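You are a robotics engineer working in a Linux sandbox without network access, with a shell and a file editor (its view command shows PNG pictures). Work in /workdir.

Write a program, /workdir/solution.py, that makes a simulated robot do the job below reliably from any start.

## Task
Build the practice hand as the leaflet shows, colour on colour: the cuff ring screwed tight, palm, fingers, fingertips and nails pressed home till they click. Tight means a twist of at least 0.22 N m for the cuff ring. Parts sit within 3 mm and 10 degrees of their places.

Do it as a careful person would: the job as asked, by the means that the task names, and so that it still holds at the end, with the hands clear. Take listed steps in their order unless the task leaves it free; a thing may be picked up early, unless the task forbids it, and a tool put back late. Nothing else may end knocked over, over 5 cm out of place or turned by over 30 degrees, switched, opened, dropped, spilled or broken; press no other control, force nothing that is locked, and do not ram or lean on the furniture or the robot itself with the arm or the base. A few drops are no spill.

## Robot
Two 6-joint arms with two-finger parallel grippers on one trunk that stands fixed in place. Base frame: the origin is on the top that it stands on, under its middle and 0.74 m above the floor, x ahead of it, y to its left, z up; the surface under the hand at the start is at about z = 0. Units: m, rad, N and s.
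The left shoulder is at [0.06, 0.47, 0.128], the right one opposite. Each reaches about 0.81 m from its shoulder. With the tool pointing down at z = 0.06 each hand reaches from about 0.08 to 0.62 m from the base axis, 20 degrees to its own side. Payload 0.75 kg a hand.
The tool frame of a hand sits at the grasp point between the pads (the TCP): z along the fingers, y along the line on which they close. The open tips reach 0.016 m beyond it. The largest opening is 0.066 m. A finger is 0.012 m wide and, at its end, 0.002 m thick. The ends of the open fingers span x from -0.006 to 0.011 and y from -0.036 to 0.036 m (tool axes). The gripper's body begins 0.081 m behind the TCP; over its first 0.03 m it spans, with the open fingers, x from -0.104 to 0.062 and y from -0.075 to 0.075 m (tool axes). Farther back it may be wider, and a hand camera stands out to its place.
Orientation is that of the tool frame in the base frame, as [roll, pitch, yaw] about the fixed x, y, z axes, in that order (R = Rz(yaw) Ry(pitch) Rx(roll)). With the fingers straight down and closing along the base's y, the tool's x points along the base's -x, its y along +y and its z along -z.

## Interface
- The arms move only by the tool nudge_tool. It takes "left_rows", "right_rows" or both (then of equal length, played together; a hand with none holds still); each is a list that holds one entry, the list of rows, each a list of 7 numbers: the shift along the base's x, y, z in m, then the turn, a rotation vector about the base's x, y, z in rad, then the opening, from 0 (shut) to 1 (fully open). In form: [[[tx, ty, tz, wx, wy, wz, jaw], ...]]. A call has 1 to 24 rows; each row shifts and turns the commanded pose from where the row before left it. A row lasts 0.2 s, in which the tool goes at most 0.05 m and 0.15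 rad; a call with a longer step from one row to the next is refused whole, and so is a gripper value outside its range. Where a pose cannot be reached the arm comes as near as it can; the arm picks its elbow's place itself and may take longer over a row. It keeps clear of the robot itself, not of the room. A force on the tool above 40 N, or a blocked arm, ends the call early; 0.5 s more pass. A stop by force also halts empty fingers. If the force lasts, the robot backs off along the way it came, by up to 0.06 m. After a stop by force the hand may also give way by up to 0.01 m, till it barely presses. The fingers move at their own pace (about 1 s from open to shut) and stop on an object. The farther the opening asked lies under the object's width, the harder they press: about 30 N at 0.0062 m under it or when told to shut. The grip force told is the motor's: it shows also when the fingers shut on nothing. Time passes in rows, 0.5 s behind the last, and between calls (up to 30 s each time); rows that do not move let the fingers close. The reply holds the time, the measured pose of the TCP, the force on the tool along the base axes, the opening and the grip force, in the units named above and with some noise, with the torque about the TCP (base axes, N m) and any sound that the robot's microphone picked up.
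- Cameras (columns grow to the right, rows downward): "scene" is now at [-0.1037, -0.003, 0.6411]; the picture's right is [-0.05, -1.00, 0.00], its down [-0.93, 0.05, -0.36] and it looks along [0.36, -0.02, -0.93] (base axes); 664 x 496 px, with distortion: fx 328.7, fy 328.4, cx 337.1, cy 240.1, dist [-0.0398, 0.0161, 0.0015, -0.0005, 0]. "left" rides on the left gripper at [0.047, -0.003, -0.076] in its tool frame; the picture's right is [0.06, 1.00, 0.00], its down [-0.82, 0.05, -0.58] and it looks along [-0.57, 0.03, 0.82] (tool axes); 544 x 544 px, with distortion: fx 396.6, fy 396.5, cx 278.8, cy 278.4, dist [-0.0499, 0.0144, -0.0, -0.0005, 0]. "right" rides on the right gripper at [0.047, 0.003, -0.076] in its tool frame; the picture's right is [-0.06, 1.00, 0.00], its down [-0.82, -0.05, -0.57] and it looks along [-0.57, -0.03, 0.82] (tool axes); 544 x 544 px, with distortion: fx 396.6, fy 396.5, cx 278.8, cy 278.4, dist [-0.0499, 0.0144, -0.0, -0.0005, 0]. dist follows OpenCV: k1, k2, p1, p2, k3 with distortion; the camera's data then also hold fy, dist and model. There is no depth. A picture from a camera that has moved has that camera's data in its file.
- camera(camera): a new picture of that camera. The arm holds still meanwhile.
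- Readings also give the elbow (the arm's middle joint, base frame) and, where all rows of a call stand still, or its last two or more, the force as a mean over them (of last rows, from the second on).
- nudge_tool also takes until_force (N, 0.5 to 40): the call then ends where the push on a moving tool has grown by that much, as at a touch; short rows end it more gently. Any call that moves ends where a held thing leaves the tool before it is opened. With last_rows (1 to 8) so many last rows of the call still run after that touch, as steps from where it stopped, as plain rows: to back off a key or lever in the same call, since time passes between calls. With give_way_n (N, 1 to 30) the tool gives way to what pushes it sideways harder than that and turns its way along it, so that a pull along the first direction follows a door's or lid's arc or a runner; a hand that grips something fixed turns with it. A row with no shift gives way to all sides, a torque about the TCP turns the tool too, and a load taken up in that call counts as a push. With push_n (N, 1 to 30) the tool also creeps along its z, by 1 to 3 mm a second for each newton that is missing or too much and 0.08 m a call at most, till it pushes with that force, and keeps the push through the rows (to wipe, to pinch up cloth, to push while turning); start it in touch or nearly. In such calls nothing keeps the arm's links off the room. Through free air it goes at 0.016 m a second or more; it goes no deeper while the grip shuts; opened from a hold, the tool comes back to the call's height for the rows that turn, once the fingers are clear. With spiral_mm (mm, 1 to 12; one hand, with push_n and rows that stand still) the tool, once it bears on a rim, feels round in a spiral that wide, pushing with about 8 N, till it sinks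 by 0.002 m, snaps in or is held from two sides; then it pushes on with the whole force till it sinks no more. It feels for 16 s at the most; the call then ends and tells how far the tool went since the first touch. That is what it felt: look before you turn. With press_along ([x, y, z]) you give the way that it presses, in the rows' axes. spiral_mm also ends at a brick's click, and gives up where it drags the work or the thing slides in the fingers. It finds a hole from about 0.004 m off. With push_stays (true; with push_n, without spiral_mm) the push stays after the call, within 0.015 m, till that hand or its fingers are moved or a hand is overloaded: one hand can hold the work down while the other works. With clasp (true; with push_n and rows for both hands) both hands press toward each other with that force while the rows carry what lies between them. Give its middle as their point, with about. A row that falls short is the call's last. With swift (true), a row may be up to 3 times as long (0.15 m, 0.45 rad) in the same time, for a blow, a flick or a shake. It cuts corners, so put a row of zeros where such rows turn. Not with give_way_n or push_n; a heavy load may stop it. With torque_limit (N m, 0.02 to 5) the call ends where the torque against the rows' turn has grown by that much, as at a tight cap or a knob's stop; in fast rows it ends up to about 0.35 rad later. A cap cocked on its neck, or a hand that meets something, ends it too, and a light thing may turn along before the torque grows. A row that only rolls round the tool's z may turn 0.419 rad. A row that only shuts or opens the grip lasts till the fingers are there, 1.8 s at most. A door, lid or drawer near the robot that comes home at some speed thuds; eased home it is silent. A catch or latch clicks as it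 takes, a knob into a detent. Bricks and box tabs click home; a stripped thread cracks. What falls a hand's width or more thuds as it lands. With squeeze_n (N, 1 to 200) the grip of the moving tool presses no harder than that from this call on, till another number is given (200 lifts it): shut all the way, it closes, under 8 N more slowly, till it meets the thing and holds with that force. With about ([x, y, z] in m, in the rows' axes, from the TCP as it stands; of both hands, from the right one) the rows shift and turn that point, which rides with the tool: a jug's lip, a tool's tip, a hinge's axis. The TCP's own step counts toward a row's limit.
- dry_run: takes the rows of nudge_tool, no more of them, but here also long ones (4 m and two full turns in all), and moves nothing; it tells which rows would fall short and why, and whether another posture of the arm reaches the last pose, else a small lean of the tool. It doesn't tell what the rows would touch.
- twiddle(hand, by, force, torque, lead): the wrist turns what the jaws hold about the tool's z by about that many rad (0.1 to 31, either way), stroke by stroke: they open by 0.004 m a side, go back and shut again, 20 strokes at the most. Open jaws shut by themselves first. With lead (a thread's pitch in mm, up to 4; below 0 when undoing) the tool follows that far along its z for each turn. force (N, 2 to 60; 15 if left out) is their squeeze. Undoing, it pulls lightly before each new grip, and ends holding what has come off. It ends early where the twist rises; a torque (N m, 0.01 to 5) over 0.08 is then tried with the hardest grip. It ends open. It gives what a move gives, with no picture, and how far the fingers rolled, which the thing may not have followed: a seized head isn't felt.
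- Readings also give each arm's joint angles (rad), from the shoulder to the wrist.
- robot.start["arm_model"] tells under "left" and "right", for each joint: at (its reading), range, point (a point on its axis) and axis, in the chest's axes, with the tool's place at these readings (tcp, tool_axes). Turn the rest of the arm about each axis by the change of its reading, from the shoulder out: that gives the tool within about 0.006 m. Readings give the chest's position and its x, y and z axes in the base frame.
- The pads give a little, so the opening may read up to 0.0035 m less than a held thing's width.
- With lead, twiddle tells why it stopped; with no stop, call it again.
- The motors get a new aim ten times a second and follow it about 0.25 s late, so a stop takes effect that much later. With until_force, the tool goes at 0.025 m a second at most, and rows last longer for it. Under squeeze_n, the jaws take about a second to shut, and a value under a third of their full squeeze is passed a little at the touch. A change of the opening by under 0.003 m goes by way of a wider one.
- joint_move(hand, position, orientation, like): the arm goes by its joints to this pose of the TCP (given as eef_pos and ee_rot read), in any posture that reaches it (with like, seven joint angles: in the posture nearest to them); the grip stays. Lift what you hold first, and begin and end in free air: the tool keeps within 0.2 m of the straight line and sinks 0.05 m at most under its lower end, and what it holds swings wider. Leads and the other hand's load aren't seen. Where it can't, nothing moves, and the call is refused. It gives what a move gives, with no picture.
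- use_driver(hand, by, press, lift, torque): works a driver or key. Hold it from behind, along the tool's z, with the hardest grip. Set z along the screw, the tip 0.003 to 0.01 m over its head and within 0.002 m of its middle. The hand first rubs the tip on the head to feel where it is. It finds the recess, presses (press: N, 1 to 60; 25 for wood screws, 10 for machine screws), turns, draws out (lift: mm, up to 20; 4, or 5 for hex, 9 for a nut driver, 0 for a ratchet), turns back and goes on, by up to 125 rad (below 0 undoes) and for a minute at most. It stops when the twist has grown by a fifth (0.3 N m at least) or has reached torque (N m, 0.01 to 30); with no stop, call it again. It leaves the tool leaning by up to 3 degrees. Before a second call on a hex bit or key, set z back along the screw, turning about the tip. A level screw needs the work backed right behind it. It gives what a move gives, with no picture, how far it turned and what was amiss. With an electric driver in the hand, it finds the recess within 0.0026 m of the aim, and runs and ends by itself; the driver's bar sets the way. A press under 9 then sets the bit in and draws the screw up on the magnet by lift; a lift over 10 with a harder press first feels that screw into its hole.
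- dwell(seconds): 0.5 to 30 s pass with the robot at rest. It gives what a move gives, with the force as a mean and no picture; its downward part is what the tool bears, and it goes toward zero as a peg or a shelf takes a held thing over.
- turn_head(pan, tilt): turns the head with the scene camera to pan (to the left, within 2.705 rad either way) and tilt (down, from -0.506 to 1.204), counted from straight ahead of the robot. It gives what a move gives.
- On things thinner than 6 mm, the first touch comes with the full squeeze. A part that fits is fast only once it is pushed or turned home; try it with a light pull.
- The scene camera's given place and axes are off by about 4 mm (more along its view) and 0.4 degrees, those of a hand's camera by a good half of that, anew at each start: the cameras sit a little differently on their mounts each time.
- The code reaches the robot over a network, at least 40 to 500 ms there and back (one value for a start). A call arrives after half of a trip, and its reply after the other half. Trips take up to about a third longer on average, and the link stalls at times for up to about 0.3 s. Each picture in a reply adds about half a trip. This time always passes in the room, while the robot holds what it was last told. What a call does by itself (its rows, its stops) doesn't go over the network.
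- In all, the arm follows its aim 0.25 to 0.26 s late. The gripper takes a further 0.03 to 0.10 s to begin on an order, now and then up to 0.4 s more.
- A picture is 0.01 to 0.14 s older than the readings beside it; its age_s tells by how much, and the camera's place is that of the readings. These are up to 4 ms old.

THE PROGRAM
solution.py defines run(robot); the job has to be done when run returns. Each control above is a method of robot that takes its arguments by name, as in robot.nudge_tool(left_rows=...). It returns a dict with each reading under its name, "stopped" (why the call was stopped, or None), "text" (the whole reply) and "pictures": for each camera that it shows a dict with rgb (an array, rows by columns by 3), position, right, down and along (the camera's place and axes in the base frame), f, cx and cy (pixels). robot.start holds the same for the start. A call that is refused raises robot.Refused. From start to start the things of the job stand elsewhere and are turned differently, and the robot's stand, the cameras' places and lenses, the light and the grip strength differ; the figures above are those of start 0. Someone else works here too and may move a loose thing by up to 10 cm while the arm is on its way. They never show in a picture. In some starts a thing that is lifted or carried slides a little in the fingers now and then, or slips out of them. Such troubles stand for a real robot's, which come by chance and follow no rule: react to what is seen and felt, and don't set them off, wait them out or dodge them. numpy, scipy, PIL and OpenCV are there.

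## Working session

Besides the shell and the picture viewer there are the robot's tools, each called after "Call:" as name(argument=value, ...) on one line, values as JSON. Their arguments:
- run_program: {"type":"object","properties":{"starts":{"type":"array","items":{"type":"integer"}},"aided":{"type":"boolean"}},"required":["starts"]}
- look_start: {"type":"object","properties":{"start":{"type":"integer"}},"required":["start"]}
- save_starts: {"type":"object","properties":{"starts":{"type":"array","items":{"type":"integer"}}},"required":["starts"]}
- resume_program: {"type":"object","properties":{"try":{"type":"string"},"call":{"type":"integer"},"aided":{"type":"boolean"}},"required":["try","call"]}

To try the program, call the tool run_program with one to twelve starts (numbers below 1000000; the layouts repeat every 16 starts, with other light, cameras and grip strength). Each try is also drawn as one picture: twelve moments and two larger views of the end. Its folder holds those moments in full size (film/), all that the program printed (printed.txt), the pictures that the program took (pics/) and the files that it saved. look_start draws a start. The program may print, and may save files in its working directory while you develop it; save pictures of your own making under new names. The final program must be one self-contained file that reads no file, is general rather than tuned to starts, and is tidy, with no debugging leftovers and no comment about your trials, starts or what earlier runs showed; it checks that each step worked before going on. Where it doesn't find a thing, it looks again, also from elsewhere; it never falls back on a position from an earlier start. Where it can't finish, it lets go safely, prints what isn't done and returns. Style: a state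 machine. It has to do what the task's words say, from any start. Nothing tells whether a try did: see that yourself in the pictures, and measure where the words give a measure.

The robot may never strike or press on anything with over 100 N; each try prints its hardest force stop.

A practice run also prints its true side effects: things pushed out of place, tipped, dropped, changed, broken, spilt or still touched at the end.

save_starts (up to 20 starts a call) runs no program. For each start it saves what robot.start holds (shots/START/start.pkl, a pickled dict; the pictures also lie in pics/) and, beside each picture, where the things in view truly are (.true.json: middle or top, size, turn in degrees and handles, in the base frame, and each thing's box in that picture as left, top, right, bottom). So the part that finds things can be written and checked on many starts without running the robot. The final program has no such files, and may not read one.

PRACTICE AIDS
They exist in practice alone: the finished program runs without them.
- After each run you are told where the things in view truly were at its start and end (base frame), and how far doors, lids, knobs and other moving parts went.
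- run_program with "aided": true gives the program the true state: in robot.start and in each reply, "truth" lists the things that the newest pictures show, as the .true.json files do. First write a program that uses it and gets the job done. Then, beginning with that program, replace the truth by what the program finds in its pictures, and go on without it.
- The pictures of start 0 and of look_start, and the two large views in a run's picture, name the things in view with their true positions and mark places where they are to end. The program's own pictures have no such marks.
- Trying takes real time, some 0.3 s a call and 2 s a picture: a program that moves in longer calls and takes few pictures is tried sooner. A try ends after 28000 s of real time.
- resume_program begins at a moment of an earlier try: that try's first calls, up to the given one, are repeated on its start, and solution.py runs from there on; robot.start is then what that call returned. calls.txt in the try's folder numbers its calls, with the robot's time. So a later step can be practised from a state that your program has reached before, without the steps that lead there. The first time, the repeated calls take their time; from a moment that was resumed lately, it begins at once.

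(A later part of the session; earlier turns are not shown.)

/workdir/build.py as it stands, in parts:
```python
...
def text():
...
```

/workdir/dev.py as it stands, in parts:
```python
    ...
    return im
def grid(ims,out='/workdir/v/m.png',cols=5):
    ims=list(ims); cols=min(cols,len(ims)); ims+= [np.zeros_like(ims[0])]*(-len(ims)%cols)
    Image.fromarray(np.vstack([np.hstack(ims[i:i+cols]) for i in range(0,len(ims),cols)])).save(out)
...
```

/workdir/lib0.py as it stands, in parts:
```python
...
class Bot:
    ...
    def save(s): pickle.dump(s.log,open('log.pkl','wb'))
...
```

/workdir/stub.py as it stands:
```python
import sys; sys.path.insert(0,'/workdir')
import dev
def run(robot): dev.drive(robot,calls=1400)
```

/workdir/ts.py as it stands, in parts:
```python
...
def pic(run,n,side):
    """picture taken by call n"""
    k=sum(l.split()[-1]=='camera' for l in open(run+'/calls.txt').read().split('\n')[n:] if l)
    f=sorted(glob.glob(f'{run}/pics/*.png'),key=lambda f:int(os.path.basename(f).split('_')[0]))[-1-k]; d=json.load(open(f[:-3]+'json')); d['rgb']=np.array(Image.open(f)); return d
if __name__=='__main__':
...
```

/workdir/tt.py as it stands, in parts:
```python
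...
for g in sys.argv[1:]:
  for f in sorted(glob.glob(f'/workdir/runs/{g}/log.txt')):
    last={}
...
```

```bash
cd /workdir && cat src/e_world.py; ls runs/045_start1017/pics | grep png | tr '\n' ' ' | cut -c1-3000
```

```text
# ---------------------------------------------------------------- what is where

# Spreads of a pose: three of its place, three of its turn.
STANDING = np.array([0.006, 0.006, 0.0002, 0.15 * DEG, 0.15 * DEG, 4 * DEG])
LYING = np.array([0.006, 0.006, 0.0012, 5 * DEG, 5 * DEG, 5 * DEG])
SEATED = np.array([0.0002, 0.0002, 0.0002, 0.3 * DEG, 0.3 * DEG, 1.5 * DEG])
UNCLICKED = np.array([0.0004, 0.0004, 0.0015, 2 * DEG, 2 * DEG, 2 * DEG])
CAMERA_ERROR = np.array([0.0001] * 3 + [0.05 * DEG] * 3)
GOOD_MATCH = 0.5
STEPS = [["wrist"], ["ring"], ["palm"]] + [[f"{colour} {kind}" for colour in COLOURS] for kind in ("finger", "tip", "nail")]
PARTS = [name for step in STEPS for name in step]
CLICKING = PARTS[2:]


@lru_cache(None)
def shape_of(name, covered=()):
    colour, _, kind = name.rpartition(" ")
    if kind == "leaflet":
        return leaflet_shape()
    if kind == "board":
        return board_shape(colour == "nail")
    if colour:
        return dict(finger=finger_shape, tip=tip_shape, nail=nail_shape)[kind](colour, covered)
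    return dict(base=base_shape, wrist=wrist_shape, ring=ring_shape, palm=palm_shape)[kind](covered)


def seat_of(name):
    """The part that this one goes on, and its pose there."""
    colour, _, kind = name.rpartition(" ")
    if kind == "wrist":
        return "base", pose([0, 0, DIM["base"][3] * MM])
    if kind == "ring":
        return "base", pose([0, 0, 0.019])
    if kind == "palm":
        return "wrist", pose(np.array([-0.65, 0, DIM["wrist"][8] + 0.25]) * MM)
    if kind == "finger":
        x, z, _ = DIM[colour + " stub"]
        return "palm", pose(np.array([x, 0, z + 0.2]) * MM)
    if kind == "tip":
        x, z = DIM[colour + " finger"][2:]
        return colour + " finger", pose(np.array([x, 0, z]) * MM)
    _, _, z, _, _, y = DIM[colour + " tip"]
    return colour + " tip", pose(np.array([0, -y, z]) * MM)


def slot_of(k):
    """The pose of a nail in one of the board's slots."""
    pitch, row, top = DIM["nail board"]
    return pose(np.array([(k - 2) * pitch, row, top]) * MM)


class Thing(Body):
    def __init__(self, name, T=None, on=None):
        super().__init__(shape_of(name), T, on)
        self.name = name
        self.colour, _, self.kind = name.rpartition(" ")

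    @staticmethod
    def sway():
        return np.eye(6)

    @property
    def least_match(self):
        """The jaws shade what they hold, and a board has few clear edges."""
        return 0.42 if isinstance(self.on, Arm) else dict(board=0.33, wrist=0.38, base=0.6).get(self.kind, GOOD_MATCH)

    def shows(self, view, bodies):
        """Whether the last fit has found it. The gloss on a nail blurs its edges, so there its colour counts too."""
        hue = 0.4 * coverage(view, bodies, self, PAINT[self.colour]) if self.kind == "nail" else 0
        return self.seen >= 8 and self.match + hue >= self.least_match


class Head:
    """The scene camera. T is its true pose, as far as the things found with the hands' cameras tell."""

    def __init__(self, robot):
        self.robot, self.T = robot, camera_pose(robot.start["pictures"]["scene"])

    @property
    def place(self):
        return self.T

    def picture(self):
        return View(self.robot.camera(camera="scene")["pictures"]["scene"], self, np.eye(4))


class World:
    """The things found so far. The arms also keep clear of strangers (posts where something stands that is not
    known yet) and of ghosts (the places on the hand of parts that have gone missing from there)."""

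    def __init__(self, robot):
        self.robot, self.belief, self.ears, self.things, self.strangers = robot, Belief(), Ears(), {}, []
        self.arms, self.head = [Arm(robot, side, self.belief, self.ears) for side in ("left", "right")], Head(robot)
        self.table, self.base_home, self.ghosts = None, None, {}

    def __getitem__(self, name):
        return self.things[name]

    def put(self, name, T, spread, on=None):
        thing = self.things.setdefault(name, Thing(name))
        thing.T, thing.on = T, on
        self.ghosts.pop(name, None)
        self.belief.reset(thing, spread)
        self.dress()
        return thing

    def forget(self, thing):
        self.ghosts.update({other.name: blocks_of(other.shape, other.place) for other in self.riders(thing)
                            if thing.name in PARTS and self.is_seated(thing.name)})
        for other in self.riders(thing):
            del self.things[other.name]
            self.belief.drop(other)
        self.dress()

    def riders(self, thing):
        """The thing and all that is on it."""
        return [other for other in self.things.values() if thing in other.chain()]

    def dress(self):
        """Leaves out of each shape the pegs and tabs that are hidden in another thing."""
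        for thing in self.things.values():
            hidden = [other.name for other in self.things.values() if other.on is thing]
            hidden += ["tab"] * (thing.kind == "nail" and isinstance(thing.on, Thing))
            thing.shape = shape_of(thing.name, tuple(hidden))

    def is_seated(self, name):
        return name in self.things and getattr(self[name].on, "name", None) == seat_of(name)[0]

    @property
    def clicks_owed(self):
        """How many of the parts that have been put on are not clicked home, by what was heard."""
        return sum(map(self.is_seated, CLICKING)) - self.ears.holding

    def is_fast(self, thing):
        """Whether the thing is part of the hand and nothing of that has been heard to come loose."""
        return thing.name in PARTS and self.is_seated(thing.name) and self.is_seated("palm") and self.clicks_owed <= 0

    def find_jaws(self, arm):
        """Measures where the camera sits between the jaws. Their inner edges mislead, so many guesses are tried."""
        view, jaws, fits = arm.picture(), arm.jaws, []
        prior = covariance([1e-6] * 6 + [0.004] * 6)
        for guess in product((-3, 0, 3), (-3, 0, 3), (-8, -4, 0, 4, 8)):
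            jaws.T = pose(arm.eye[:3, :3] @ guess * MM)
            fit(view, [jaws], [arm, jaws], prior, (12, 9, 6, 4, 3, 2), [arm.T, np.eye(4)])
            fits.append((jaws.match, jaws.T))
        match, T = max(fits, key=lambda found: found[0])
        if match > 0.3:
            arm.eye = inv(T) @ arm.eye
        jaws.T, jaws.mute = np.eye(4), True

    def in_sight(self, view, farthest=0.45):
        seen = []
        for thing in self.things.values():
            x = carry(inv(view.T), thing.middle)
            radius = norm(thing.shape.high - thing.shape.low) / 2
            if np.abs(x[:2]).max() < radius + 0.72 * x[2] + 0.02 and norm(x) < farthest + radius:
                seen.append(thing)
        return seen

    def backdrop(self, view, leave_out=()):
        """What the view shows, as bodies that only hide others."""
        bodies = [thing for thing in self.in_sight(view) if thing not in leave_out] + [view.carrier.jaws]
        for body in bodies:
            body.mute = True
        return bodies

    def look(self, view, subjects=(), alone=False):
        """Learns from a hand's picture, or alone from the subjects and what is joined to them.
        False, with nothing learnt, if a subject does not show as it should."""
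        arm, bodies, roots = view.carrier, self.backdrop(view), [subject.chain()[-1] for subject in subjects]
        things = [thing for thing in bodies[:-1] if not alone or thing.chain()[-1] in roots]
        if any(subject not in things for subject in subjects):
            return False
        loose = list(dict.fromkeys([arm] + [link for thing in things for link in thing.chain()]))
        G = self.belief.map(loose)
        prior = G @ self.belief.P @ G.T + covariance(np.r_[CAMERA_ERROR, np.full(len(G) - 6, 1e-5)])
        starts = [thing.T for thing in loose]
        for subject in subjects:
            subject.mute = False
        left = line_up(view, bodies, loose, prior, subjects)
        reach = min(2.5 * max((blur(view, loose, left, subject) for subject in subjects), default=0), 24)
        if reach > 9:
            _, left = fit(view, bodies, loose, prior, (reach, 0.7 * reach, 0.5 * reach), starts)
        for thing in things:
            in_other_hand = isinstance(thing.chain()[-1], Arm) and thing.chain()[-1] is not arm
            thing.mute = thing not in subjects and (
                thing.kind == "leaflet" or in_other_hand or blur(view, loose, left, thing) > 7)
        fit(view, bodies, loose, prior, (8, 5, 3), starts)
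        for thing in things:
            thing.mute = thing not in subjects and thing.match < GOOD_MATCH
        step, posterior = fit(view, bodies, loose, prior, (2.5, 2), starts)
        shows = [subject.shows(view, bodies) for subject in subjects]
        for thing, T in zip(loose, starts):
            thing.T = T
        if not all(shows):
            return False
        self.belief.learn(G, prior, step, posterior)
        return True

    def doubt(self, thing, other):
        """The things that carry these two, their covariance, and how the one's origin moves against the other."""
        loose = list(dict.fromkeys(thing.chain() + other.chain()))
        G = self.belief.map(loose)
        moved = np.array([[(t in thing.chain()) - (t in other.chain())] for t in loose])
        return G, G @ self.belief.P @ G.T + 1e-12 * np.eye(len(G)), sway_of(loose, thing.place[None, :3, 3], moved)[0]

    def touch(self, thing, other, error, spread):
        """Learns from a touch that the thing is lower against the other than thought, by so much."""
        G, prior, J = self.doubt(thing, other)
        gain = prior @ J[2] / (J[2] @ prior @ J[2] + spread ** 2)
        self.belief.learn(G, prior, -gain * error, prior - np.outer(gain, J[2] @ prior))


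def pixel_sway(view, loose, thing, point):
    """How a point of the thing moves in the picture as the loose things do."""
    uv = view.project(np.r_[[point], point + 1e-4 * np.eye(3)])
    moved = np.array([[(other in thing.chain()) - (k == 0)] for k, other in enumerate(loose)])
    return (uv[1:] - uv[0]).T / 1e-4 @ sway_of(loose, point[None], moved)[0, :3]


def widest(J, prior):
    return np.sqrt(np.linalg.eigvalsh(J @ prior @ J.T)[-1])


def blur(view, loose, prior, thing):
    """By how many pixels the ends of the thing may be off."""
    ends = carry(thing.place, thing.shape.middle + np.outer((-0.4, 0.4), thing.shape.high - thing.shape.low))
    return max(widest(pixel_sway(view, loose, thing, end), prior) for end in ends)


def line_up(view, bodies, loose, prior, subjects):
    """A first, coarse step: each subject that may be far off is slid onto its colours. Gives the doubt left."""
    starts, step = [thing.T for thing in loose], np.zeros(len(prior))
    for subject in subjects:
        J = pixel_sway(view, loose, subject, subject.middle)
        if widest(J, prior) > 3.5:
            shift, score = slide(view, bodies, [subject], int(min(3 * widest(J, prior) + 4, 90)))
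            if score > 0.35:
                gain = prior @ J.T @ np.linalg.inv(J @ prior @ J.T + 2.0 ** 2 * np.eye(2))
                step, prior = step + gain @ shift, prior - gain @ J @ prior
                for k, thing in enumerate(loose):
                    thing.T = nudged(starts[k], step[6 * k:6 * k + 6])
    return prior
000_left.png 000_right.png 000_scene.png 001_left.png 003_right.png 009_scene.png 012_left.png 017_right.png 020_scene.png 023_left.png 027_left.png 030_left.png 034_left.png 037_left.png 040_left.png 042_left.png 045_left.png 048_left.png 050_left.png 053_left.png 055_left.png 058_left.png 060_left.png 063_left.png 065_left.png 068_left.png 072_left.png 074_left.png 076_left.png 081_right.png 085_right.png 088_right.png 090_right.png 092_right.png 094_right.png 098_right.png 100_scene.png 103_left.png 105_left.png 118_left.png 124_right.png 126_right.png 134_right.png 136_right.png 139_right.png 149_right.png 161_right.png 164_right.png 166_right.png 174_right.png 176_right.png 178_right.png 199_right.png 201_right.png 203_right.png 227_right.png 229_right.png 252_right.png 254_right.png 271_right.png 275_right.png 277_right.png 284_right.png 286_right.png 288_right.png 304_right.png 308_left.png 310_left.png 318_left.png 320_left.png 322_left.png 336_left.png 341_left.png 343_left.png 351_left.png 354_left.png 356_left.png 369_left.png 372_left.png 374_left.png 381_left.png 383_left.png 388_left.png 400_left.png 403_left.png 405_left.png 412_left.png 415_left.png 419_left.png 430_left.png 434_left.png 436_left.png 443_left.png 447_left.png 449_left.png 458_left.png 464_right.png 466_right.png 476_right.png 479_right.png 481_right.png 490_right.png 495_left.png 497_left.png 505_left.png 508_left.png 510_left.png 519_left.png 522_left.png 524_left.png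 533_left.png 536_left.png 538_left.png 549_left.png 552_left.png 554_left.png 561_left.png 565_left.png 568_left.png 578_left.png 582_left.png 584_left.png 591_left.png 594_left.png 597_left.png 608_left.png 613_right.png 615_right.png 622_right.png 624_right.png 626_right.png 639_right.png 643_right.png 645_right.png 653_right.png 655_right.png 657_right.png 669_right.png 672_right.png 674_right.png 682_right.png 684_right.png 686_right.png 697_right.png 700_right.png 702_right.png 709_right.png 711_right.png 714_right.png 725_right.png 728_right.png 730_right.png 738_right.png 740_right.png 742_right.png 757_right.png 
```

```bash
cd /workdir && cat > pm.py <<'E'
"""pm.py RUN n n n ...: montage of the program's own pictures"""
import sys,glob,numpy as np
from PIL import Image,ImageDraw
run=glob.glob('/workdir/runs/'+sys.argv[1])[0]; a=sys.argv[2:]; size=400; cols=4; crop=None
if '-s' in a: k=a.index('-s'); size=int(a[k+1]); del a[k:k+2]
if '-c' in a: k=a.index('-c'); cols=int(a[k+1]); del a[k:k+2]
if '-z' in a: k=a.index('-z'); crop=[int(x) for x in a[k+1].split(',')]; del a[k:k+2]
F=sorted(glob.glob(run+'/pics/*.png'),key=lambda f:int(f.split('/')[-1].split('_')[0])); N=[int(f.split('/')[-1].split('_')[0]) for f in F]; pick=[]
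for x in a:
    lo,hi=(x.split('-')+[x])[:2]; pick+=[f for f,n in zip(F,N) if int(lo)<=n<=int(hi)]
out=Image.new('RGB',(size*min(cols,len(pick)),size*-(-len(pick)//cols)))
for k,f in enumerate(pick):
    im=Image.open(f).convert('RGB')
    if crop: im=im.crop(crop)
    if 'scene' not in f: im=im.rotate(180)
    im=im.resize((size,size),Image.LANCZOS); ImageDraw.Draw(im).text((3,3),f.split('/')[-1][:-4],fill=(255,255,0)); out.paste(im,(size*(k%cols),size*(k//cols)))
out.save('/workdir/v/m.png')
E
python3 pm.py 045_start1017 308-400 -c 5 -s 300
```

```text
(no output)
```

View /workdir/v/m.png

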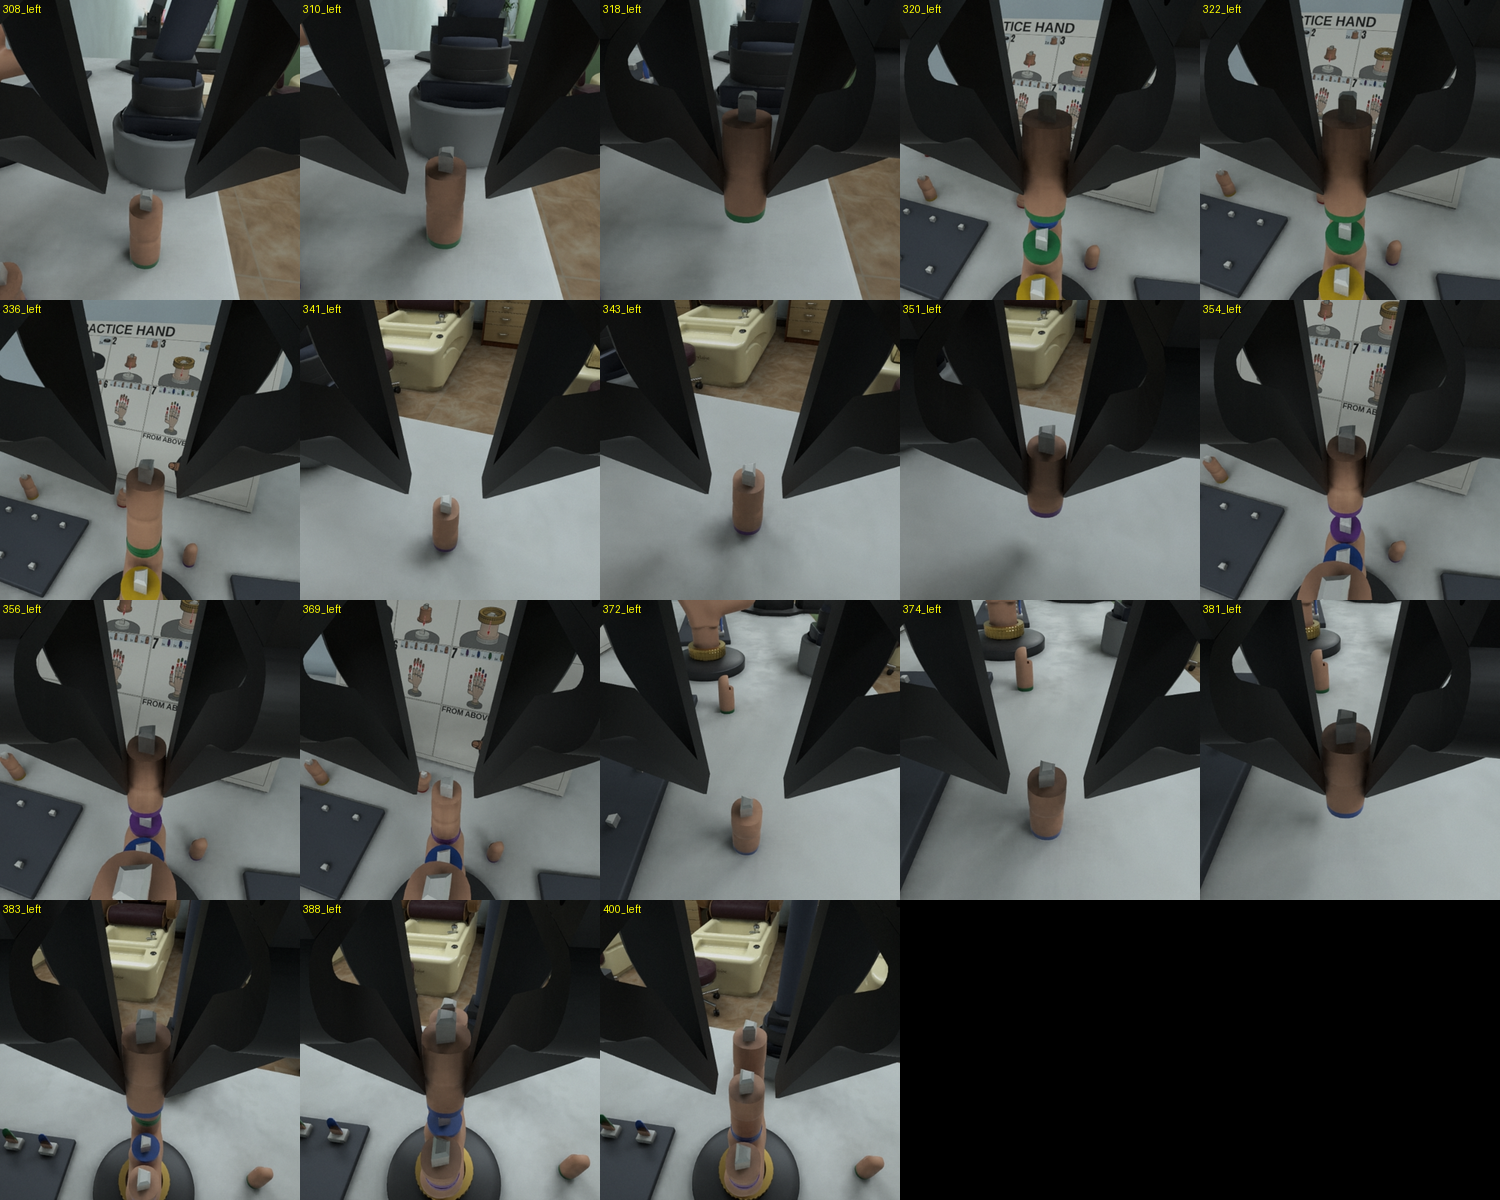

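```bash
cd /workdir && cp solution.py old/solution_1035.py && cp stub.py solution.py && df -h /workdir | tail -1; du -sh runs
```

```text
/dev/vda        252G  8.1G   74G  10% /
6.5G	runs
```

Call:
run_program(starts=[1017,1019,1021,1018,1022,1009,1010,1011,1012,1020], aided=true)

```text
start 1017: the program ran to its end; ended at 1117 s after 683 calls; force stops 0; side effects: none; picture: runs/046_start1017/film.png
truly, at the start (base frame, m): practice hand base middle [0.195, -0.003, 0.019], turned 180.0 degrees; wrist piece middle [0.34, -0.045, 0.025], turned -81.0 degrees; cuff ring middle [0.091, -0.22, 0.008], turned -178.0 degrees; palm piece middle [0.322, -0.241, 0.055], turned 39.0 degrees; red-banded finger middle [0.358, 0.075, 0.019], turned 80.0 degrees; red-banded fingertip middle [0.437, 0.331, 0.018], turned -159.0 degrees; red nail tip middle [0.203, -0.23, 0.03], turned -81.0 degrees; yellow-banded finger middle [0.325, 0.234, 0.025], turned -90.0 degrees; yellow-banded fingertip middle [0.335, 0.392, 0.02], turned -135.0 degrees; yellow nail tip middle [0.217, -0.325, 0.03], turned -81.0 degrees; green-banded finger middle [0.003, 0.111, 0.027], turned -86.0 degrees; green-banded fingertip middle [0.153, 0.129, 0.022], turned -80.0 degrees; green nail tip middle [0.196, -0.182, 0.03], turned -81.0 degrees; blue-banded finger middle [0.127, 0.288, 0.026], turned 88.0 degrees; blue-banded fingertip middle [0.215, 0.357, 0.03], turned 145.0 degrees; blue nail tip middle [0.189, -0.135, 0.03], turned -81.0 degrees
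truly, at the end (base frame, m): practice hand base middle [0.199, -0.009, 0.019], turned 5.0 degrees; wrist piece middle [0.199, -0.01, 0.05], turned 5.0 degrees; cuff ring middle [0.199, -0.009, 0.026], turned 70.0 degrees; palm piece middle [0.183, -0.01, 0.117], turned 5.0 degrees; red-banded finger middle [0.131, -0.016, 0.131], turned 5.0 degrees; red-banded fingertip middle [0.128, -0.016, 0.159], turned 5.0 degrees; red nail tip middle [0.129, -0.022, 0.172], turned 6.0 degrees; yellow-banded finger middle [0.163, -0.013, 0.183], turned 5.0 degrees; yellow-banded fingertip middle [0.16, -0.013, 0.219], turned 5.0 degrees; yellow nail tip middle [0.16, -0.019, 0.234], turned 4.0 degrees; green-banded finger middle [0.188, -0.01, 0.189], turned 5.0 degrees; green-banded fingertip middle [0.187, -0.011, 0.229], turned 6.0 degrees; green nail tip middle [0.188, -0.016, 0.246], turned 6.0 degrees; blue-banded fingertip middle [0.214, -0.008, 0.221], turned 6.0 degrees; blue nail tip middle [0.215, -0.014, 0.238], turned 6.0 degrees; purple-banded fingertip middle [0.24, -0.006, 0.2], turned 5.0 degrees
 seated 18 owed 0 tight True {'clearing the hands': 28} 683 calls 1611 s

start 1019: the program ran to its end; ended at 1116 s after 762 calls; force stops 0; side effects: none; picture: runs/046_start1019/film.png
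truly, at the start (base frame, m): practice hand base middle [0.21, -0.086, 0.019], turned -89.0 degrees; wrist piece middle [0.084, 0.143, 0.025], turned 101.0 degrees; cuff ring middle [0.111, -0.294, 0.008], turned -179.0 degrees; palm piece middle [0.406, -0.345, 0.013], turned -137.0 degrees; red-banded finger middle [0.322, -0.143, 0.019], turned -125.0 degrees; red-banded fingertip middle [0.421, 0.235, 0.018], turned 45.0 degrees; red nail tip middle [0.244, -0.317, 0.03], turned -93.0 degrees; yellow-banded finger middle [0.414, 0.294, 0.025], turned -93.0 degrees; yellow-banded fingertip middle [0.367, 0.04, 0.02], turned 71.0 degrees; yellow nail tip middle [0.239, -0.413, 0.03], turned -93.0 degrees; green-banded finger middle [0.153, 0.019, 0.027], turned 98.0 degrees; green-banded fingertip middle [0.177, 0.116, 0.032], turned 38.0 degrees; green nail tip middle [0.247, -0.269, 0.03], turned -93.0 degrees; blue-banded finger middle [0.287, 0.31, 0.036], turned -164.0 degrees; blue-banded fingertip middle [0.089, -0.027, 0.021], turned 5.0 degrees; blue nail tip middle [0.25, -0.221, 0.03], turned -93.0 degrees
truly, at the end (base frame, m): practice hand base middle [0.211, -0.086, 0.019], turned -26.0 degrees; wrist piece middle [0.211, -0.086, 0.05], turned -27.0 degrees; cuff ring middle [0.211, -0.086, 0.026], turned 139.0 degrees; palm piece middle [0.198, -0.078, 0.117], turned -27.0 degrees; red-banded finger middle [0.15, -0.055, 0.131], turned -27.0 degrees; red-banded fingertip middle [0.148, -0.054, 0.159], turned -28.0 degrees; red nail tip middle [0.145, -0.059, 0.172], turned -28.0 degrees; yellow-banded finger middle [0.179, -0.069, 0.183], turned -26.0 degrees; yellow-banded fingertip middle [0.177, -0.068, 0.219], turned -26.0 degrees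; yellow nail tip middle [0.175, -0.074, 0.235], turned -26.0 degrees; green-banded finger middle [0.202, -0.081, 0.189], turned -27.0 degrees; green-banded fingertip middle [0.201, -0.081, 0.229], turned -27.0 degrees; green nail tip middle [0.198, -0.086, 0.248], turned -27.0 degrees; blue-banded finger middle [0.224, -0.092, 0.184], turned -27.0 degrees; blue-banded fingertip middle [0.225, -0.093, 0.221], turned -27.0 degrees; blue nail tip middle [0.222, -0.098, 0.237], turned -26.0 degrees
 seated 18 owed 0 tight True {'the blue tip': 1, 'clearing the hands': 28} 762 calls 1612 s

start 1021: the program ran to its end; ended at 2430 s after 1401 calls; force stops 1, the hardest at 40 N; side effects: none; picture: runs/046_start1021/film.png
truly, at the start (base frame, m): practice hand base middle [0.224, 0.016, 0.019], turned 167.0 degrees; wrist piece middle [0.269, 0.457, 0.025], turned -34.0 degrees; cuff ring middle [-0.007, -0.17, 0.008], turned 152.0 degrees; palm piece middle [0.25, -0.321, 0.065], turned -169.0 degrees; red-banded finger middle [0.145, 0.13, 0.019], turned 134.0 degrees; red-banded fingertip middle [0.18, 0.247, 0.028], turned -180.0 degrees; red nail tip middle [0.173, -0.242, 0.03], turned -95.0 degrees; yellow-banded finger middle [0.186, 0.368, 0.035], turned 95.0 degrees; yellow-banded fingertip middle [0.001, 0.327, 0.02], turned 51.0 degrees; yellow nail tip middle [0.164, -0.338, 0.03], turned -95.0 degrees; green-banded finger middle [0.212, 0.303, 0.037], turned -73.0 degrees; green-banded fingertip middle [-0.006, 0.259, 0.022], turned -28.0 degrees; green nail tip middle [0.178, -0.195, 0.03], turned -95.0 degrees; blue-banded finger middle [0.065, 0.088, 0.026], turned -31.0 degrees; blue-banded fingertip middle [0.069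, 0.037, 0.021], turned 76.0 degrees; blue nail tip middle [0.182, -0.147, 0.03], turned -95.0 degrees
truly, at the end (base frame, m): practice hand base middle [0.219, 0.012, 0.019], turned 21.0 degrees; wrist piece middle [0.22, 0.012, 0.05], turned 20.0 degrees; cuff ring middle [0.219, 0.012, 0.026], turned -27.0 degrees; palm piece middle [0.205, 0.007, 0.117], turned 20.0 degrees; red-banded finger middle [0.156, -0.012, 0.131], turned 20.0 degrees; red-banded fingertip middle [0.153, -0.013, 0.159], turned 21.0 degrees; red nail tip middle [0.169, -0.249, 0.03], turned -95.0 degrees; yellow-banded finger middle [0.096, -0.131, 0.025], turned -71.0 degrees; yellow-banded fingertip middle [0.095, -0.128, 0.06], turned -71.0 degrees; yellow nail tip middle [0.161, -0.344, 0.03], turned -94.0 degrees; green-banded finger middle [0.21, 0.008, 0.189], turned 19.0 degrees; green-banded fingertip middle [0.209, 0.008, 0.229], turned 19.0 degrees; green nail tip middle [0.21, 0.002, 0.246], turned 18.0 degrees; blue-banded finger middle [0.233, 0.017, 0.184], turned 20.0 degrees; blue-banded fingertip middle [0.234, 0.017, 0.221], turned 20.0 degrees; blue nail tip middle [0.236, 0.012, 0.237], turned 19.0 degrees
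stopped seated 16 owed 1 tight True {'the blue finger': 1, 'the blue tip': 1, 'the yellow tip': 2, 'finding the yellow tip': 12, 'the yellow nail': 4} 1401 calls 3306 s

start 1018: the program ran to its end; ended at 1063 s after 714 calls; force stops 0; side effects: none; picture: runs/046_start1018/film.png
truly, at the start (base frame, m): practice hand base middle [0.298, 0.005, 0.019], turned 52.0 degrees; wrist piece middle [0.102, 0.191, 0.025], turned -48.0 degrees; cuff ring middle [0.027, -0.16, 0.008], turned 116.0 degrees; palm piece middle [0.367, -0.291, 0.013], turned -108.0 degrees; red-banded finger middle [0.339, 0.415, 0.019], turned 73.0 degrees; red-banded fingertip middle [0.419, 0.253, 0.018], turned 0.0 degrees; red nail tip middle [0.187, -0.256, 0.03], turned -90.0 degrees; yellow-banded finger middle [0.13, 0.056, 0.025], turned -77.0 degrees; yellow-banded fingertip middle [0.189, 0.379, 0.02], turned 87.0 degrees; yellow nail tip middle [0.188, -0.352, 0.03], turned -90.0 degrees; green-banded finger middle [0.112, 0.299, 0.027], turned -157.0 degrees; green-banded fingertip middle [0.336, 0.162, 0.022], turned 112.0 degrees; green nail tip middle [0.187, -0.208, 0.03], turned -90.0 degrees; blue-banded finger middle [0.111, -0.05, 0.026], turned 151.0 degrees; blue-banded fingertip middle [0.16, 0.01, 0.021], turned -170.0 degrees; blue nail tip middle [0.187, -0.16, 0.03], turned -90.0 degrees
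truly, at the end (base frame, m): practice hand base middle [0.297, 0.006, 0.019], turned 22.0 degrees; wrist piece middle [0.297, 0.005, 0.05], turned 22.0 degrees; cuff ring middle [0.297, 0.006, 0.026], turned -99.0 degrees; palm piece middle [0.282, 0.001, 0.117], turned 22.0 degrees; red-banded finger middle [0.234, -0.02, 0.131], turned 22.0 degrees; red-banded fingertip middle [0.231, -0.021, 0.159], turned 23.0 degrees; red nail tip middle [0.234, -0.027, 0.172], turned 24.0 degrees; yellow-banded finger middle [0.263, -0.008, 0.183], turned 22.0 degrees; yellow-banded fingertip middle [0.261, -0.009, 0.219], turned 22.0 degrees; yellow nail tip middle [0.264, -0.014, 0.234], turned 24.0 degrees; green-banded finger middle [0.287, 0.001, 0.189], turned 22.0 degrees; green-banded fingertip middle [0.286, 0.001, 0.229], turned 22.0 degrees; green nail tip middle [0.289, -0.004, 0.246], turned 22.0 degrees; blue-banded finger middle [0.31, 0.011, 0.184], turned 22.0 degrees; blue-banded fingertip middle [0.312, 0.011, 0.221], turned 19.0 degrees; blue nail tip middle [0.314, 0.006, 0.238], turned 20.0 degrees
 seated 18 owed 0 tight True {'clearing the hands': 28} 714 calls 1539 s

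start 1022: the program ran to its end; ended at 1261 s after 821 calls; force stops 0; side effects: none; picture: runs/046_start1022/film.png
truly, at the start (base frame, m): practice hand base middle [0.229, -0.015, 0.019], turned -87.0 degrees; wrist piece middle [0.017, 0.242, 0.025], turned 124.0 degrees; cuff ring middle [0.063, -0.283, 0.008], turned -13.0 degrees; palm piece middle [0.289, -0.287, 0.055], turned 49.0 degrees; red-banded finger middle [0.121, 0.047, 0.019], turned 84.0 degrees; red-banded fingertip middle [0.286, 0.156, 0.028], turned -65.0 degrees; red nail tip middle [0.156, -0.28, 0.03], turned -94.0 degrees; yellow-banded finger middle [0.179, 0.108, 0.025], turned 150.0 degrees; yellow-banded fingertip middle [0.165, 0.212, 0.008], turned 90.0 degrees; yellow nail tip middle [0.15, -0.375, 0.03], turned -94.0 degrees; green-banded finger middle [0.344, 0.092, 0.027], turned 177.0 degrees; green-banded fingertip middle [0.336, 0.432, 0.022], turned -109.0 degrees; green nail tip middle [0.16, -0.232, 0.03], turned -94.0 degrees; blue-banded finger middle [0.298, 0.078, 0.026], turned -153.0 degrees; blue-banded fingertip middle [0.058, 0.085, 0.021], turned 126.0 degrees; blue nail tip middle [0.164, -0.184, 0.03], turned -94.0 degrees
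truly, at the end (base frame, m): practice hand base middle [0.229, -0.015, 0.019], turned 52.0 degrees; wrist piece middle [0.229, -0.015, 0.05], turned 52.0 degrees; cuff ring middle [0.229, -0.015, 0.026], turned -22.0 degrees; palm piece middle [0.218, -0.027, 0.117], turned 53.0 degrees; red-banded finger middle [0.187, -0.07, 0.131], turned 52.0 degrees; red-banded fingertip middle [0.186, -0.072, 0.159], turned 51.0 degrees; red nail tip middle [0.191, -0.076, 0.172], turned 50.0 degrees; yellow-banded finger middle [0.207, -0.044, 0.183], turned 53.0 degrees; yellow-banded fingertip middle [0.205, -0.046, 0.219], turned 53.0 degrees; yellow nail tip middle [0.21, -0.049, 0.234], turned 52.0 degrees; green-banded finger middle [0.222, -0.024, 0.189], turned 53.0 degrees; green-banded fingertip middle [0.222, -0.025, 0.229], turned 52.0 degrees; green nail tip middle [0.227, -0.028, 0.246], turned 52.0 degrees; blue-banded finger middle [0.237, -0.004, 0.184], turned 53.0 degrees; blue-banded fingertip middle [0.238, -0.003, 0.221], turned 52.0 degrees; blue nail tip middle [0.243, -0.006, 0.237], turned 53.0 degrees
 seated 18 owed 0 tight True {'the yellow tip': 3.0, 'the blue nail': 1, 'clearing the hands': 28} 821 calls 1862 s

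start 1009: the program ran to its end; ended at 1426 s after 816 calls; force stops 0; side effects: none; picture: runs/046_start1009/film.png
truly, at the start (base frame, m): practice hand base middle [0.25, 0.002, 0.019], turned -44.0 degrees; wrist piece middle [0.019, 0.181, 0.025], turned 35.0 degrees; cuff ring middle [0.078, -0.312, 0.008], turned -67.0 degrees; palm piece middle [0.351, -0.262, 0.055], turned -95.0 degrees; red-banded finger middle [0.37, 0.191, 0.019], turned -16.0 degrees; red-banded fingertip middle [0.165, 0.119, 0.018], turned -79.0 degrees; red nail tip middle [0.162, -0.278, 0.03], turned -93.0 degrees; yellow-banded finger middle [0.06, 0.295, 0.025], turned 18.0 degrees; yellow-banded fingertip middle [0.365, -0.074, 0.02], turned 157.0 degrees; yellow nail tip middle [0.157, -0.374, 0.03], turned -93.0 degrees; green-banded finger middle [0.089, 0.23, 0.027], turned 77.0 degrees; green-banded fingertip middle [0.33, 0.389, 0.022], turned 131.0 degrees; green nail tip middle [0.165, -0.23, 0.03], turned -93.0 degrees; blue-banded finger middle [0.362, 0.3, 0.026], turned 88.0 degrees; blue-banded fingertip middle [0.102, 0.03, 0.021], turned 52.0 degrees; blue nail tip middle [0.168, -0.182, 0.03], turned -93.0 degrees
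truly, at the end (base frame, m): practice hand base middle [0.247, -0.001, 0.019], turned 43.0 degrees; wrist piece middle [0.247, -0.001, 0.05], turned 42.0 degrees; cuff ring middle [0.247, -0.001, 0.026], turned 109.0 degrees; palm piece middle [0.234, -0.011, 0.117], turned 42.0 degrees; red-banded finger middle [0.196, -0.047, 0.131], turned 42.0 degrees; red-banded fingertip middle [0.194, -0.049, 0.159], turned 40.0 degrees; red nail tip middle [0.199, -0.053, 0.172], turned 41.0 degrees; yellow-banded finger middle [0.22, -0.025, 0.183], turned 43.0 degrees; yellow-banded fingertip middle [0.218, -0.027, 0.219], turned 42.0 degrees; yellow nail tip middle [0.222, -0.031, 0.234], turned 41.0 degrees; green-banded finger middle [0.239, -0.008, 0.189], turned 42.0 degrees; green-banded fingertip middle [0.238, -0.009, 0.229], turned 41.0 degrees; green nail tip middle [0.242, -0.014, 0.246], turned 42.0 degrees; blue-banded finger middle [0.257, 0.009, 0.184], turned 43.0 degrees; blue-banded fingertip middle [0.258, 0.009, 0.221], turned 43.0 degrees; blue nail tip middle [0.262, 0.005, 0.238], turned 43.0 degrees
 seated 18 owed 0 tight True {'the blue nail': 1, 'clearing the hands': 28} 816 calls 1992 s

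start 1010: the program ran to its end; ended at 1172 s after 779 calls; force stops 0; side effects: none; picture: runs/046_start1010/film.png
truly, at the start (base frame, m): practice hand base middle [0.128, 0.052, 0.019], turned 1.0 degrees; wrist piece middle [0.248, 0.138, 0.025], turned 176.0 degrees; cuff ring middle [0.342, 0.307, 0.008], turned -101.0 degrees; palm piece middle [0.01, 0.251, 0.055], turned 69.0 degrees; red-banded finger middle [0.231, -0.282, 0.019], turned 123.0 degrees; red-banded fingertip middle [0.262, -0.235, 0.018], turned 112.0 degrees; red nail tip middle [0.165, 0.259, 0.03], turned 87.0 degrees; yellow-banded finger middle [0.096, -0.228, 0.035], turned -65.0 degrees; yellow-banded fingertip middle [0.014, -0.135, 0.02], turned 50.0 degrees; yellow nail tip middle [0.169, 0.355, 0.03], turned 87.0 degrees; green-banded finger middle [0.029, 0.109, 0.027], turned 41.0 degrees; green-banded fingertip middle [0.169, -0.037, 0.022], turned -103.0 degrees; green nail tip middle [0.162, 0.211, 0.03], turned 87.0 degrees; blue-banded finger middle [0.266, 0.069, 0.026], turned 66.0 degrees; blue-banded fingertip middle [0.251, -0.114, 0.021], turned -71.0 degrees; blue nail tip middle [0.16, 0.164, 0.03], turned 87.0 degrees
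truly, at the end (base frame, m): practice hand base middle [0.128, 0.052, 0.019], turned 1.0 degrees; wrist piece middle [0.128, 0.052, 0.05], turned 2.0 degrees; cuff ring middle [0.128, 0.052, 0.026], turned 36.0 degrees; palm piece middle [0.113, 0.053, 0.117], turned 2.0 degrees; red-banded finger middle [0.06, 0.05, 0.131], turned 2.0 degrees; red-banded fingertip middle [0.057, 0.05, 0.159], turned 2.0 degrees; red nail tip middle [0.058, 0.043, 0.173], turned 1.0 degrees; yellow-banded finger middle [0.092, 0.051, 0.183], turned 2.0 degrees; yellow-banded fingertip middle [0.09, 0.051, 0.219], turned 1.0 degrees; yellow nail tip middle [0.09, 0.045, 0.234], turned 1.0 degrees; green-banded finger middle [0.118, 0.052, 0.189], turned 2.0 degrees; green-banded fingertip middle [0.117, 0.052, 0.229], turned 1.0 degrees; green nail tip middle [0.117, 0.046, 0.247], turned 2.0 degrees; blue-banded finger middle [0.143, 0.053, 0.184], turned 2.0 degrees; blue-banded fingertip middle [0.144, 0.053, 0.221], turned 3.0 degrees; blue nail tip middle [0.144, 0.047, 0.238], turned 3.0 degrees
 seated 18 owed 0 tight True {'the green tip': 1, 'clearing the hands': 28} 779 calls 1713 s

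start 1011: the program ran to its end; ended at 1101 s after 797 calls; force stops 0; side effects: none; picture: runs/046_start1011/film.png
truly, at the start (base frame, m): practice hand base middle [0.272, 0.008, 0.019], turned -141.0 degrees; wrist piece middle [0.145, 0.127, 0.025], turned 6.0 degrees; cuff ring middle [0.156, -0.235, 0.008], turned 127.0 degrees; palm piece middle [0.228, -0.476, 0.055], turned 117.0 degrees; red-banded finger middle [0.469, 0.326, 0.019], turned -142.0 degrees; red-banded fingertip middle [0.354, 0.22, 0.018], turned 85.0 degrees; red nail tip middle [0.229, -0.23, 0.03], turned -90.0 degrees; yellow-banded finger middle [0.018, 0.294, 0.025], turned -117.0 degrees; yellow-banded fingertip middle [-0.004, 0.186, 0.02], turned 48.0 degrees; yellow nail tip middle [0.23, -0.326, 0.03], turned -90.0 degrees; green-banded finger middle [0.339, 0.259, 0.009], turned 83.0 degrees; green-banded fingertip middle [0.105, 0.256, 0.022], turned 88.0 degrees; green nail tip middle [0.23, -0.182, 0.03], turned -90.0 degrees; blue-banded finger middle [0.362, 0.408, 0.026], turned -139.0 degrees; blue-banded fingertip middle [0.283, 0.421, 0.021], turned -31.0 degrees; blue nail tip middle [0.23, -0.134, 0.03], turned -90.0 degrees
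truly, at the end (base frame, m): practice hand base middle [0.274, 0.009, 0.019], turned -80.0 degrees; wrist piece middle [0.274, 0.009, 0.05], turned -80.0 degrees; cuff ring middle [0.274, 0.009, 0.026], turned 109.0 degrees; palm piece middle [0.272, 0.025, 0.117], turned -80.0 degrees; red-banded finger middle [0.262, 0.076, 0.131], turned -81.0 degrees; red-banded fingertip middle [0.262, 0.079, 0.159], turned -80.0 degrees; red nail tip middle [0.256, 0.078, 0.172], turned -79.0 degrees; yellow-banded finger middle [0.268, 0.045, 0.183], turned -81.0 degrees; yellow-banded fingertip middle [0.267, 0.047, 0.219], turned -79.0 degrees; yellow nail tip middle [0.262, 0.045, 0.235], turned -78.0 degrees; green-banded finger middle [0.272, 0.02, 0.189], turned -81.0 degrees; green-banded fingertip middle [0.272, 0.02, 0.229], turned -79.0 degrees; green nail tip middle [0.266, 0.019, 0.246], turned -80.0 degrees; blue-banded finger middle [0.276, -0.005, 0.184], turned -81.0 degrees; blue-banded fingertip middle [0.276, -0.006, 0.221], turned -80.0 degrees; blue nail tip middle [0.271, -0.007, 0.238], turned -80.0 degrees
 seated 18 owed 0 tight True {'the green finger': 1, 'the red nail': 1, 'clearing the hands': 28} 797 calls 1623 s

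start 1012: the program ran to its end; ended at 1156 s after 725 calls; force stops 0; side effects: none; picture: runs/046_start1012/film.png
truly, at the start (base frame, m): practice hand base middle [0.225, -0.026, 0.019], turned 4.0 degrees; wrist piece middle [0.056, 0.197, 0.025], turned 24.0 degrees; cuff ring middle [0.03, -0.125, 0.008], turned -166.0 degrees; palm piece middle [0.36, -0.161, 0.055], turned 85.0 degrees; red-banded finger middle [0.37, 0.229, 0.019], turned -7.0 degrees; red-banded fingertip middle [0.291, 0.223, 0.028], turned -101.0 degrees; red nail tip middle [0.216, -0.295, 0.03], turned -89.0 degrees; yellow-banded finger middle [0.162, 0.073, 0.025], turned -55.0 degrees; yellow-banded fingertip middle [0.083, 0.291, 0.02], turned -168.0 degrees; yellow nail tip middle [0.218, -0.391, 0.03], turned -89.0 degrees; green-banded finger middle [0.279, 0.09, 0.027], turned 35.0 degrees; green-banded fingertip middle [0.373, 0.073, 0.022], turned -144.0 degrees; green nail tip middle [0.216, -0.247, 0.03], turned -89.0 degrees; blue-banded finger middle [0.352, -0.071, 0.026], turned 156.0 degrees; blue-banded fingertip middle [0.323, 0.316, 0.008], turned -80.0 degrees; blue nail tip middle [0.215, -0.199, 0.03], turned -89.0 degrees
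truly, at the end (base frame, m): practice hand base middle [0.224, -0.027, 0.019], turned -32.0 degrees; wrist piece middle [0.224, -0.027, 0.05], turned -32.0 degrees; cuff ring middle [0.224, -0.027, 0.026], turned 163.0 degrees; palm piece middle [0.212, -0.017, 0.117], turned -32.0 degrees; red-banded finger middle [0.166, 0.01, 0.131], turned -32.0 degrees; red-banded fingertip middle [0.164, 0.011, 0.159], turned -32.0 degrees; red nail tip middle [0.16, 0.006, 0.172], turned -32.0 degrees; yellow-banded finger middle [0.193, -0.007, 0.183], turned -33.0 degrees; yellow-banded fingertip middle [0.192, -0.006, 0.219], turned -32.0 degrees; yellow nail tip middle [0.189, -0.011, 0.234], turned -32.0 degrees; green-banded finger middle [0.215, -0.021, 0.189], turned -32.0 degrees; green-banded fingertip middle [0.214, -0.02, 0.229], turned -32.0 degrees; green nail tip middle [0.211, -0.025, 0.246], turned -33.0 degrees; blue-banded finger middle [0.236, -0.034, 0.184], turned -33.0 degrees; blue-banded fingertip middle [0.237, -0.035, 0.221], turned -32.0 degrees; blue nail tip middle [0.235, -0.04, 0.237], turned -30.0 degrees
 seated 18 owed 0 tight True {'clearing the hands': 28} 725 calls 1761 s

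start 1020: the program ran to its end; ended at 1335 s after 858 calls; force stops 0; side effects: none; picture: runs/046_start1020/film.png
truly, at the start (base frame, m): practice hand base middle [0.092, -0.229, 0.019], turned 93.0 degrees; wrist piece middle [0.137, 0.161, 0.025], turned 122.0 degrees; cuff ring middle [0.388, -0.252, 0.008], turned 116.0 degrees; palm piece middle [0.362, -0.392, 0.014], turned 72.0 degrees; red-banded finger middle [0.359, 0.318, 0.019], turned 48.0 degrees; red-banded fingertip middle [0.053, 0.227, 0.018], turned -162.0 degrees; red nail tip middle [0.199, -0.276, 0.03], turned -91.0 degrees; yellow-banded finger middle [0.387, 0.374, 0.025], turned -21.0 degrees; yellow-banded fingertip middle [0.237, -0.009, 0.02], turned 88.0 degrees; yellow nail tip middle [0.197, -0.372, 0.03], turned -91.0 degrees; green-banded finger middle [0.121, -0.001, 0.027], turned 130.0 degrees; green-banded fingertip middle [0.067, 0.184, 0.022], turned 4.0 degrees; green nail tip middle [0.2, -0.228, 0.03], turned -91.0 degrees; blue-banded finger middle [0.178, -0.012, 0.026], turned 60.0 degrees; blue-banded fingertip middle [0.138, 0.343, 0.021], turned 100.0 degrees; blue nail tip middle [0.201, -0.18, 0.03], turned -91.0 degrees
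truly, at the end (base frame, m): practice hand base middle [0.089, -0.228, 0.019], turned -87.0 degrees; wrist piece middle [0.089, -0.229, 0.05], turned -87.0 degrees; cuff ring middle [0.089, -0.228, 0.026], turned -30.0 degrees; palm piece middle [0.089, -0.213, 0.117], turned -87.0 degrees; red-banded finger middle [0.085, -0.161, 0.131], turned -87.0 degrees; red-banded fingertip middle [0.085, -0.158, 0.159], turned -86.0 degrees; red nail tip middle [0.079, -0.158, 0.172], turned -84.0 degrees; yellow-banded finger middle [0.087, -0.192, 0.183], turned -87.0 degrees; yellow-banded fingertip middle [0.087, -0.19, 0.219], turned -87.0 degrees; yellow nail tip middle [0.081, -0.19, 0.234], turned -87.0 degrees; green-banded finger middle [0.089, -0.218, 0.189], turned -87.0 degrees; green-banded fingertip middle [0.088, -0.217, 0.229], turned -86.0 degrees; green nail tip middle [0.082, -0.217, 0.247], turned -86.0 degrees; blue-banded finger middle [0.09, -0.243, 0.184], turned -87.0 degrees; blue-banded fingertip middle [0.09, -0.244, 0.221], turned -87.0 degrees; blue nail tip middle [0.084, -0.244, 0.238], turned -87.0 degrees
 seated 18 owed 0 tight True {'the ring': 2, 'the palm': 1, 'the blue tip': 1, 'clearing the hands': 28} 858 calls 1885 s
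```

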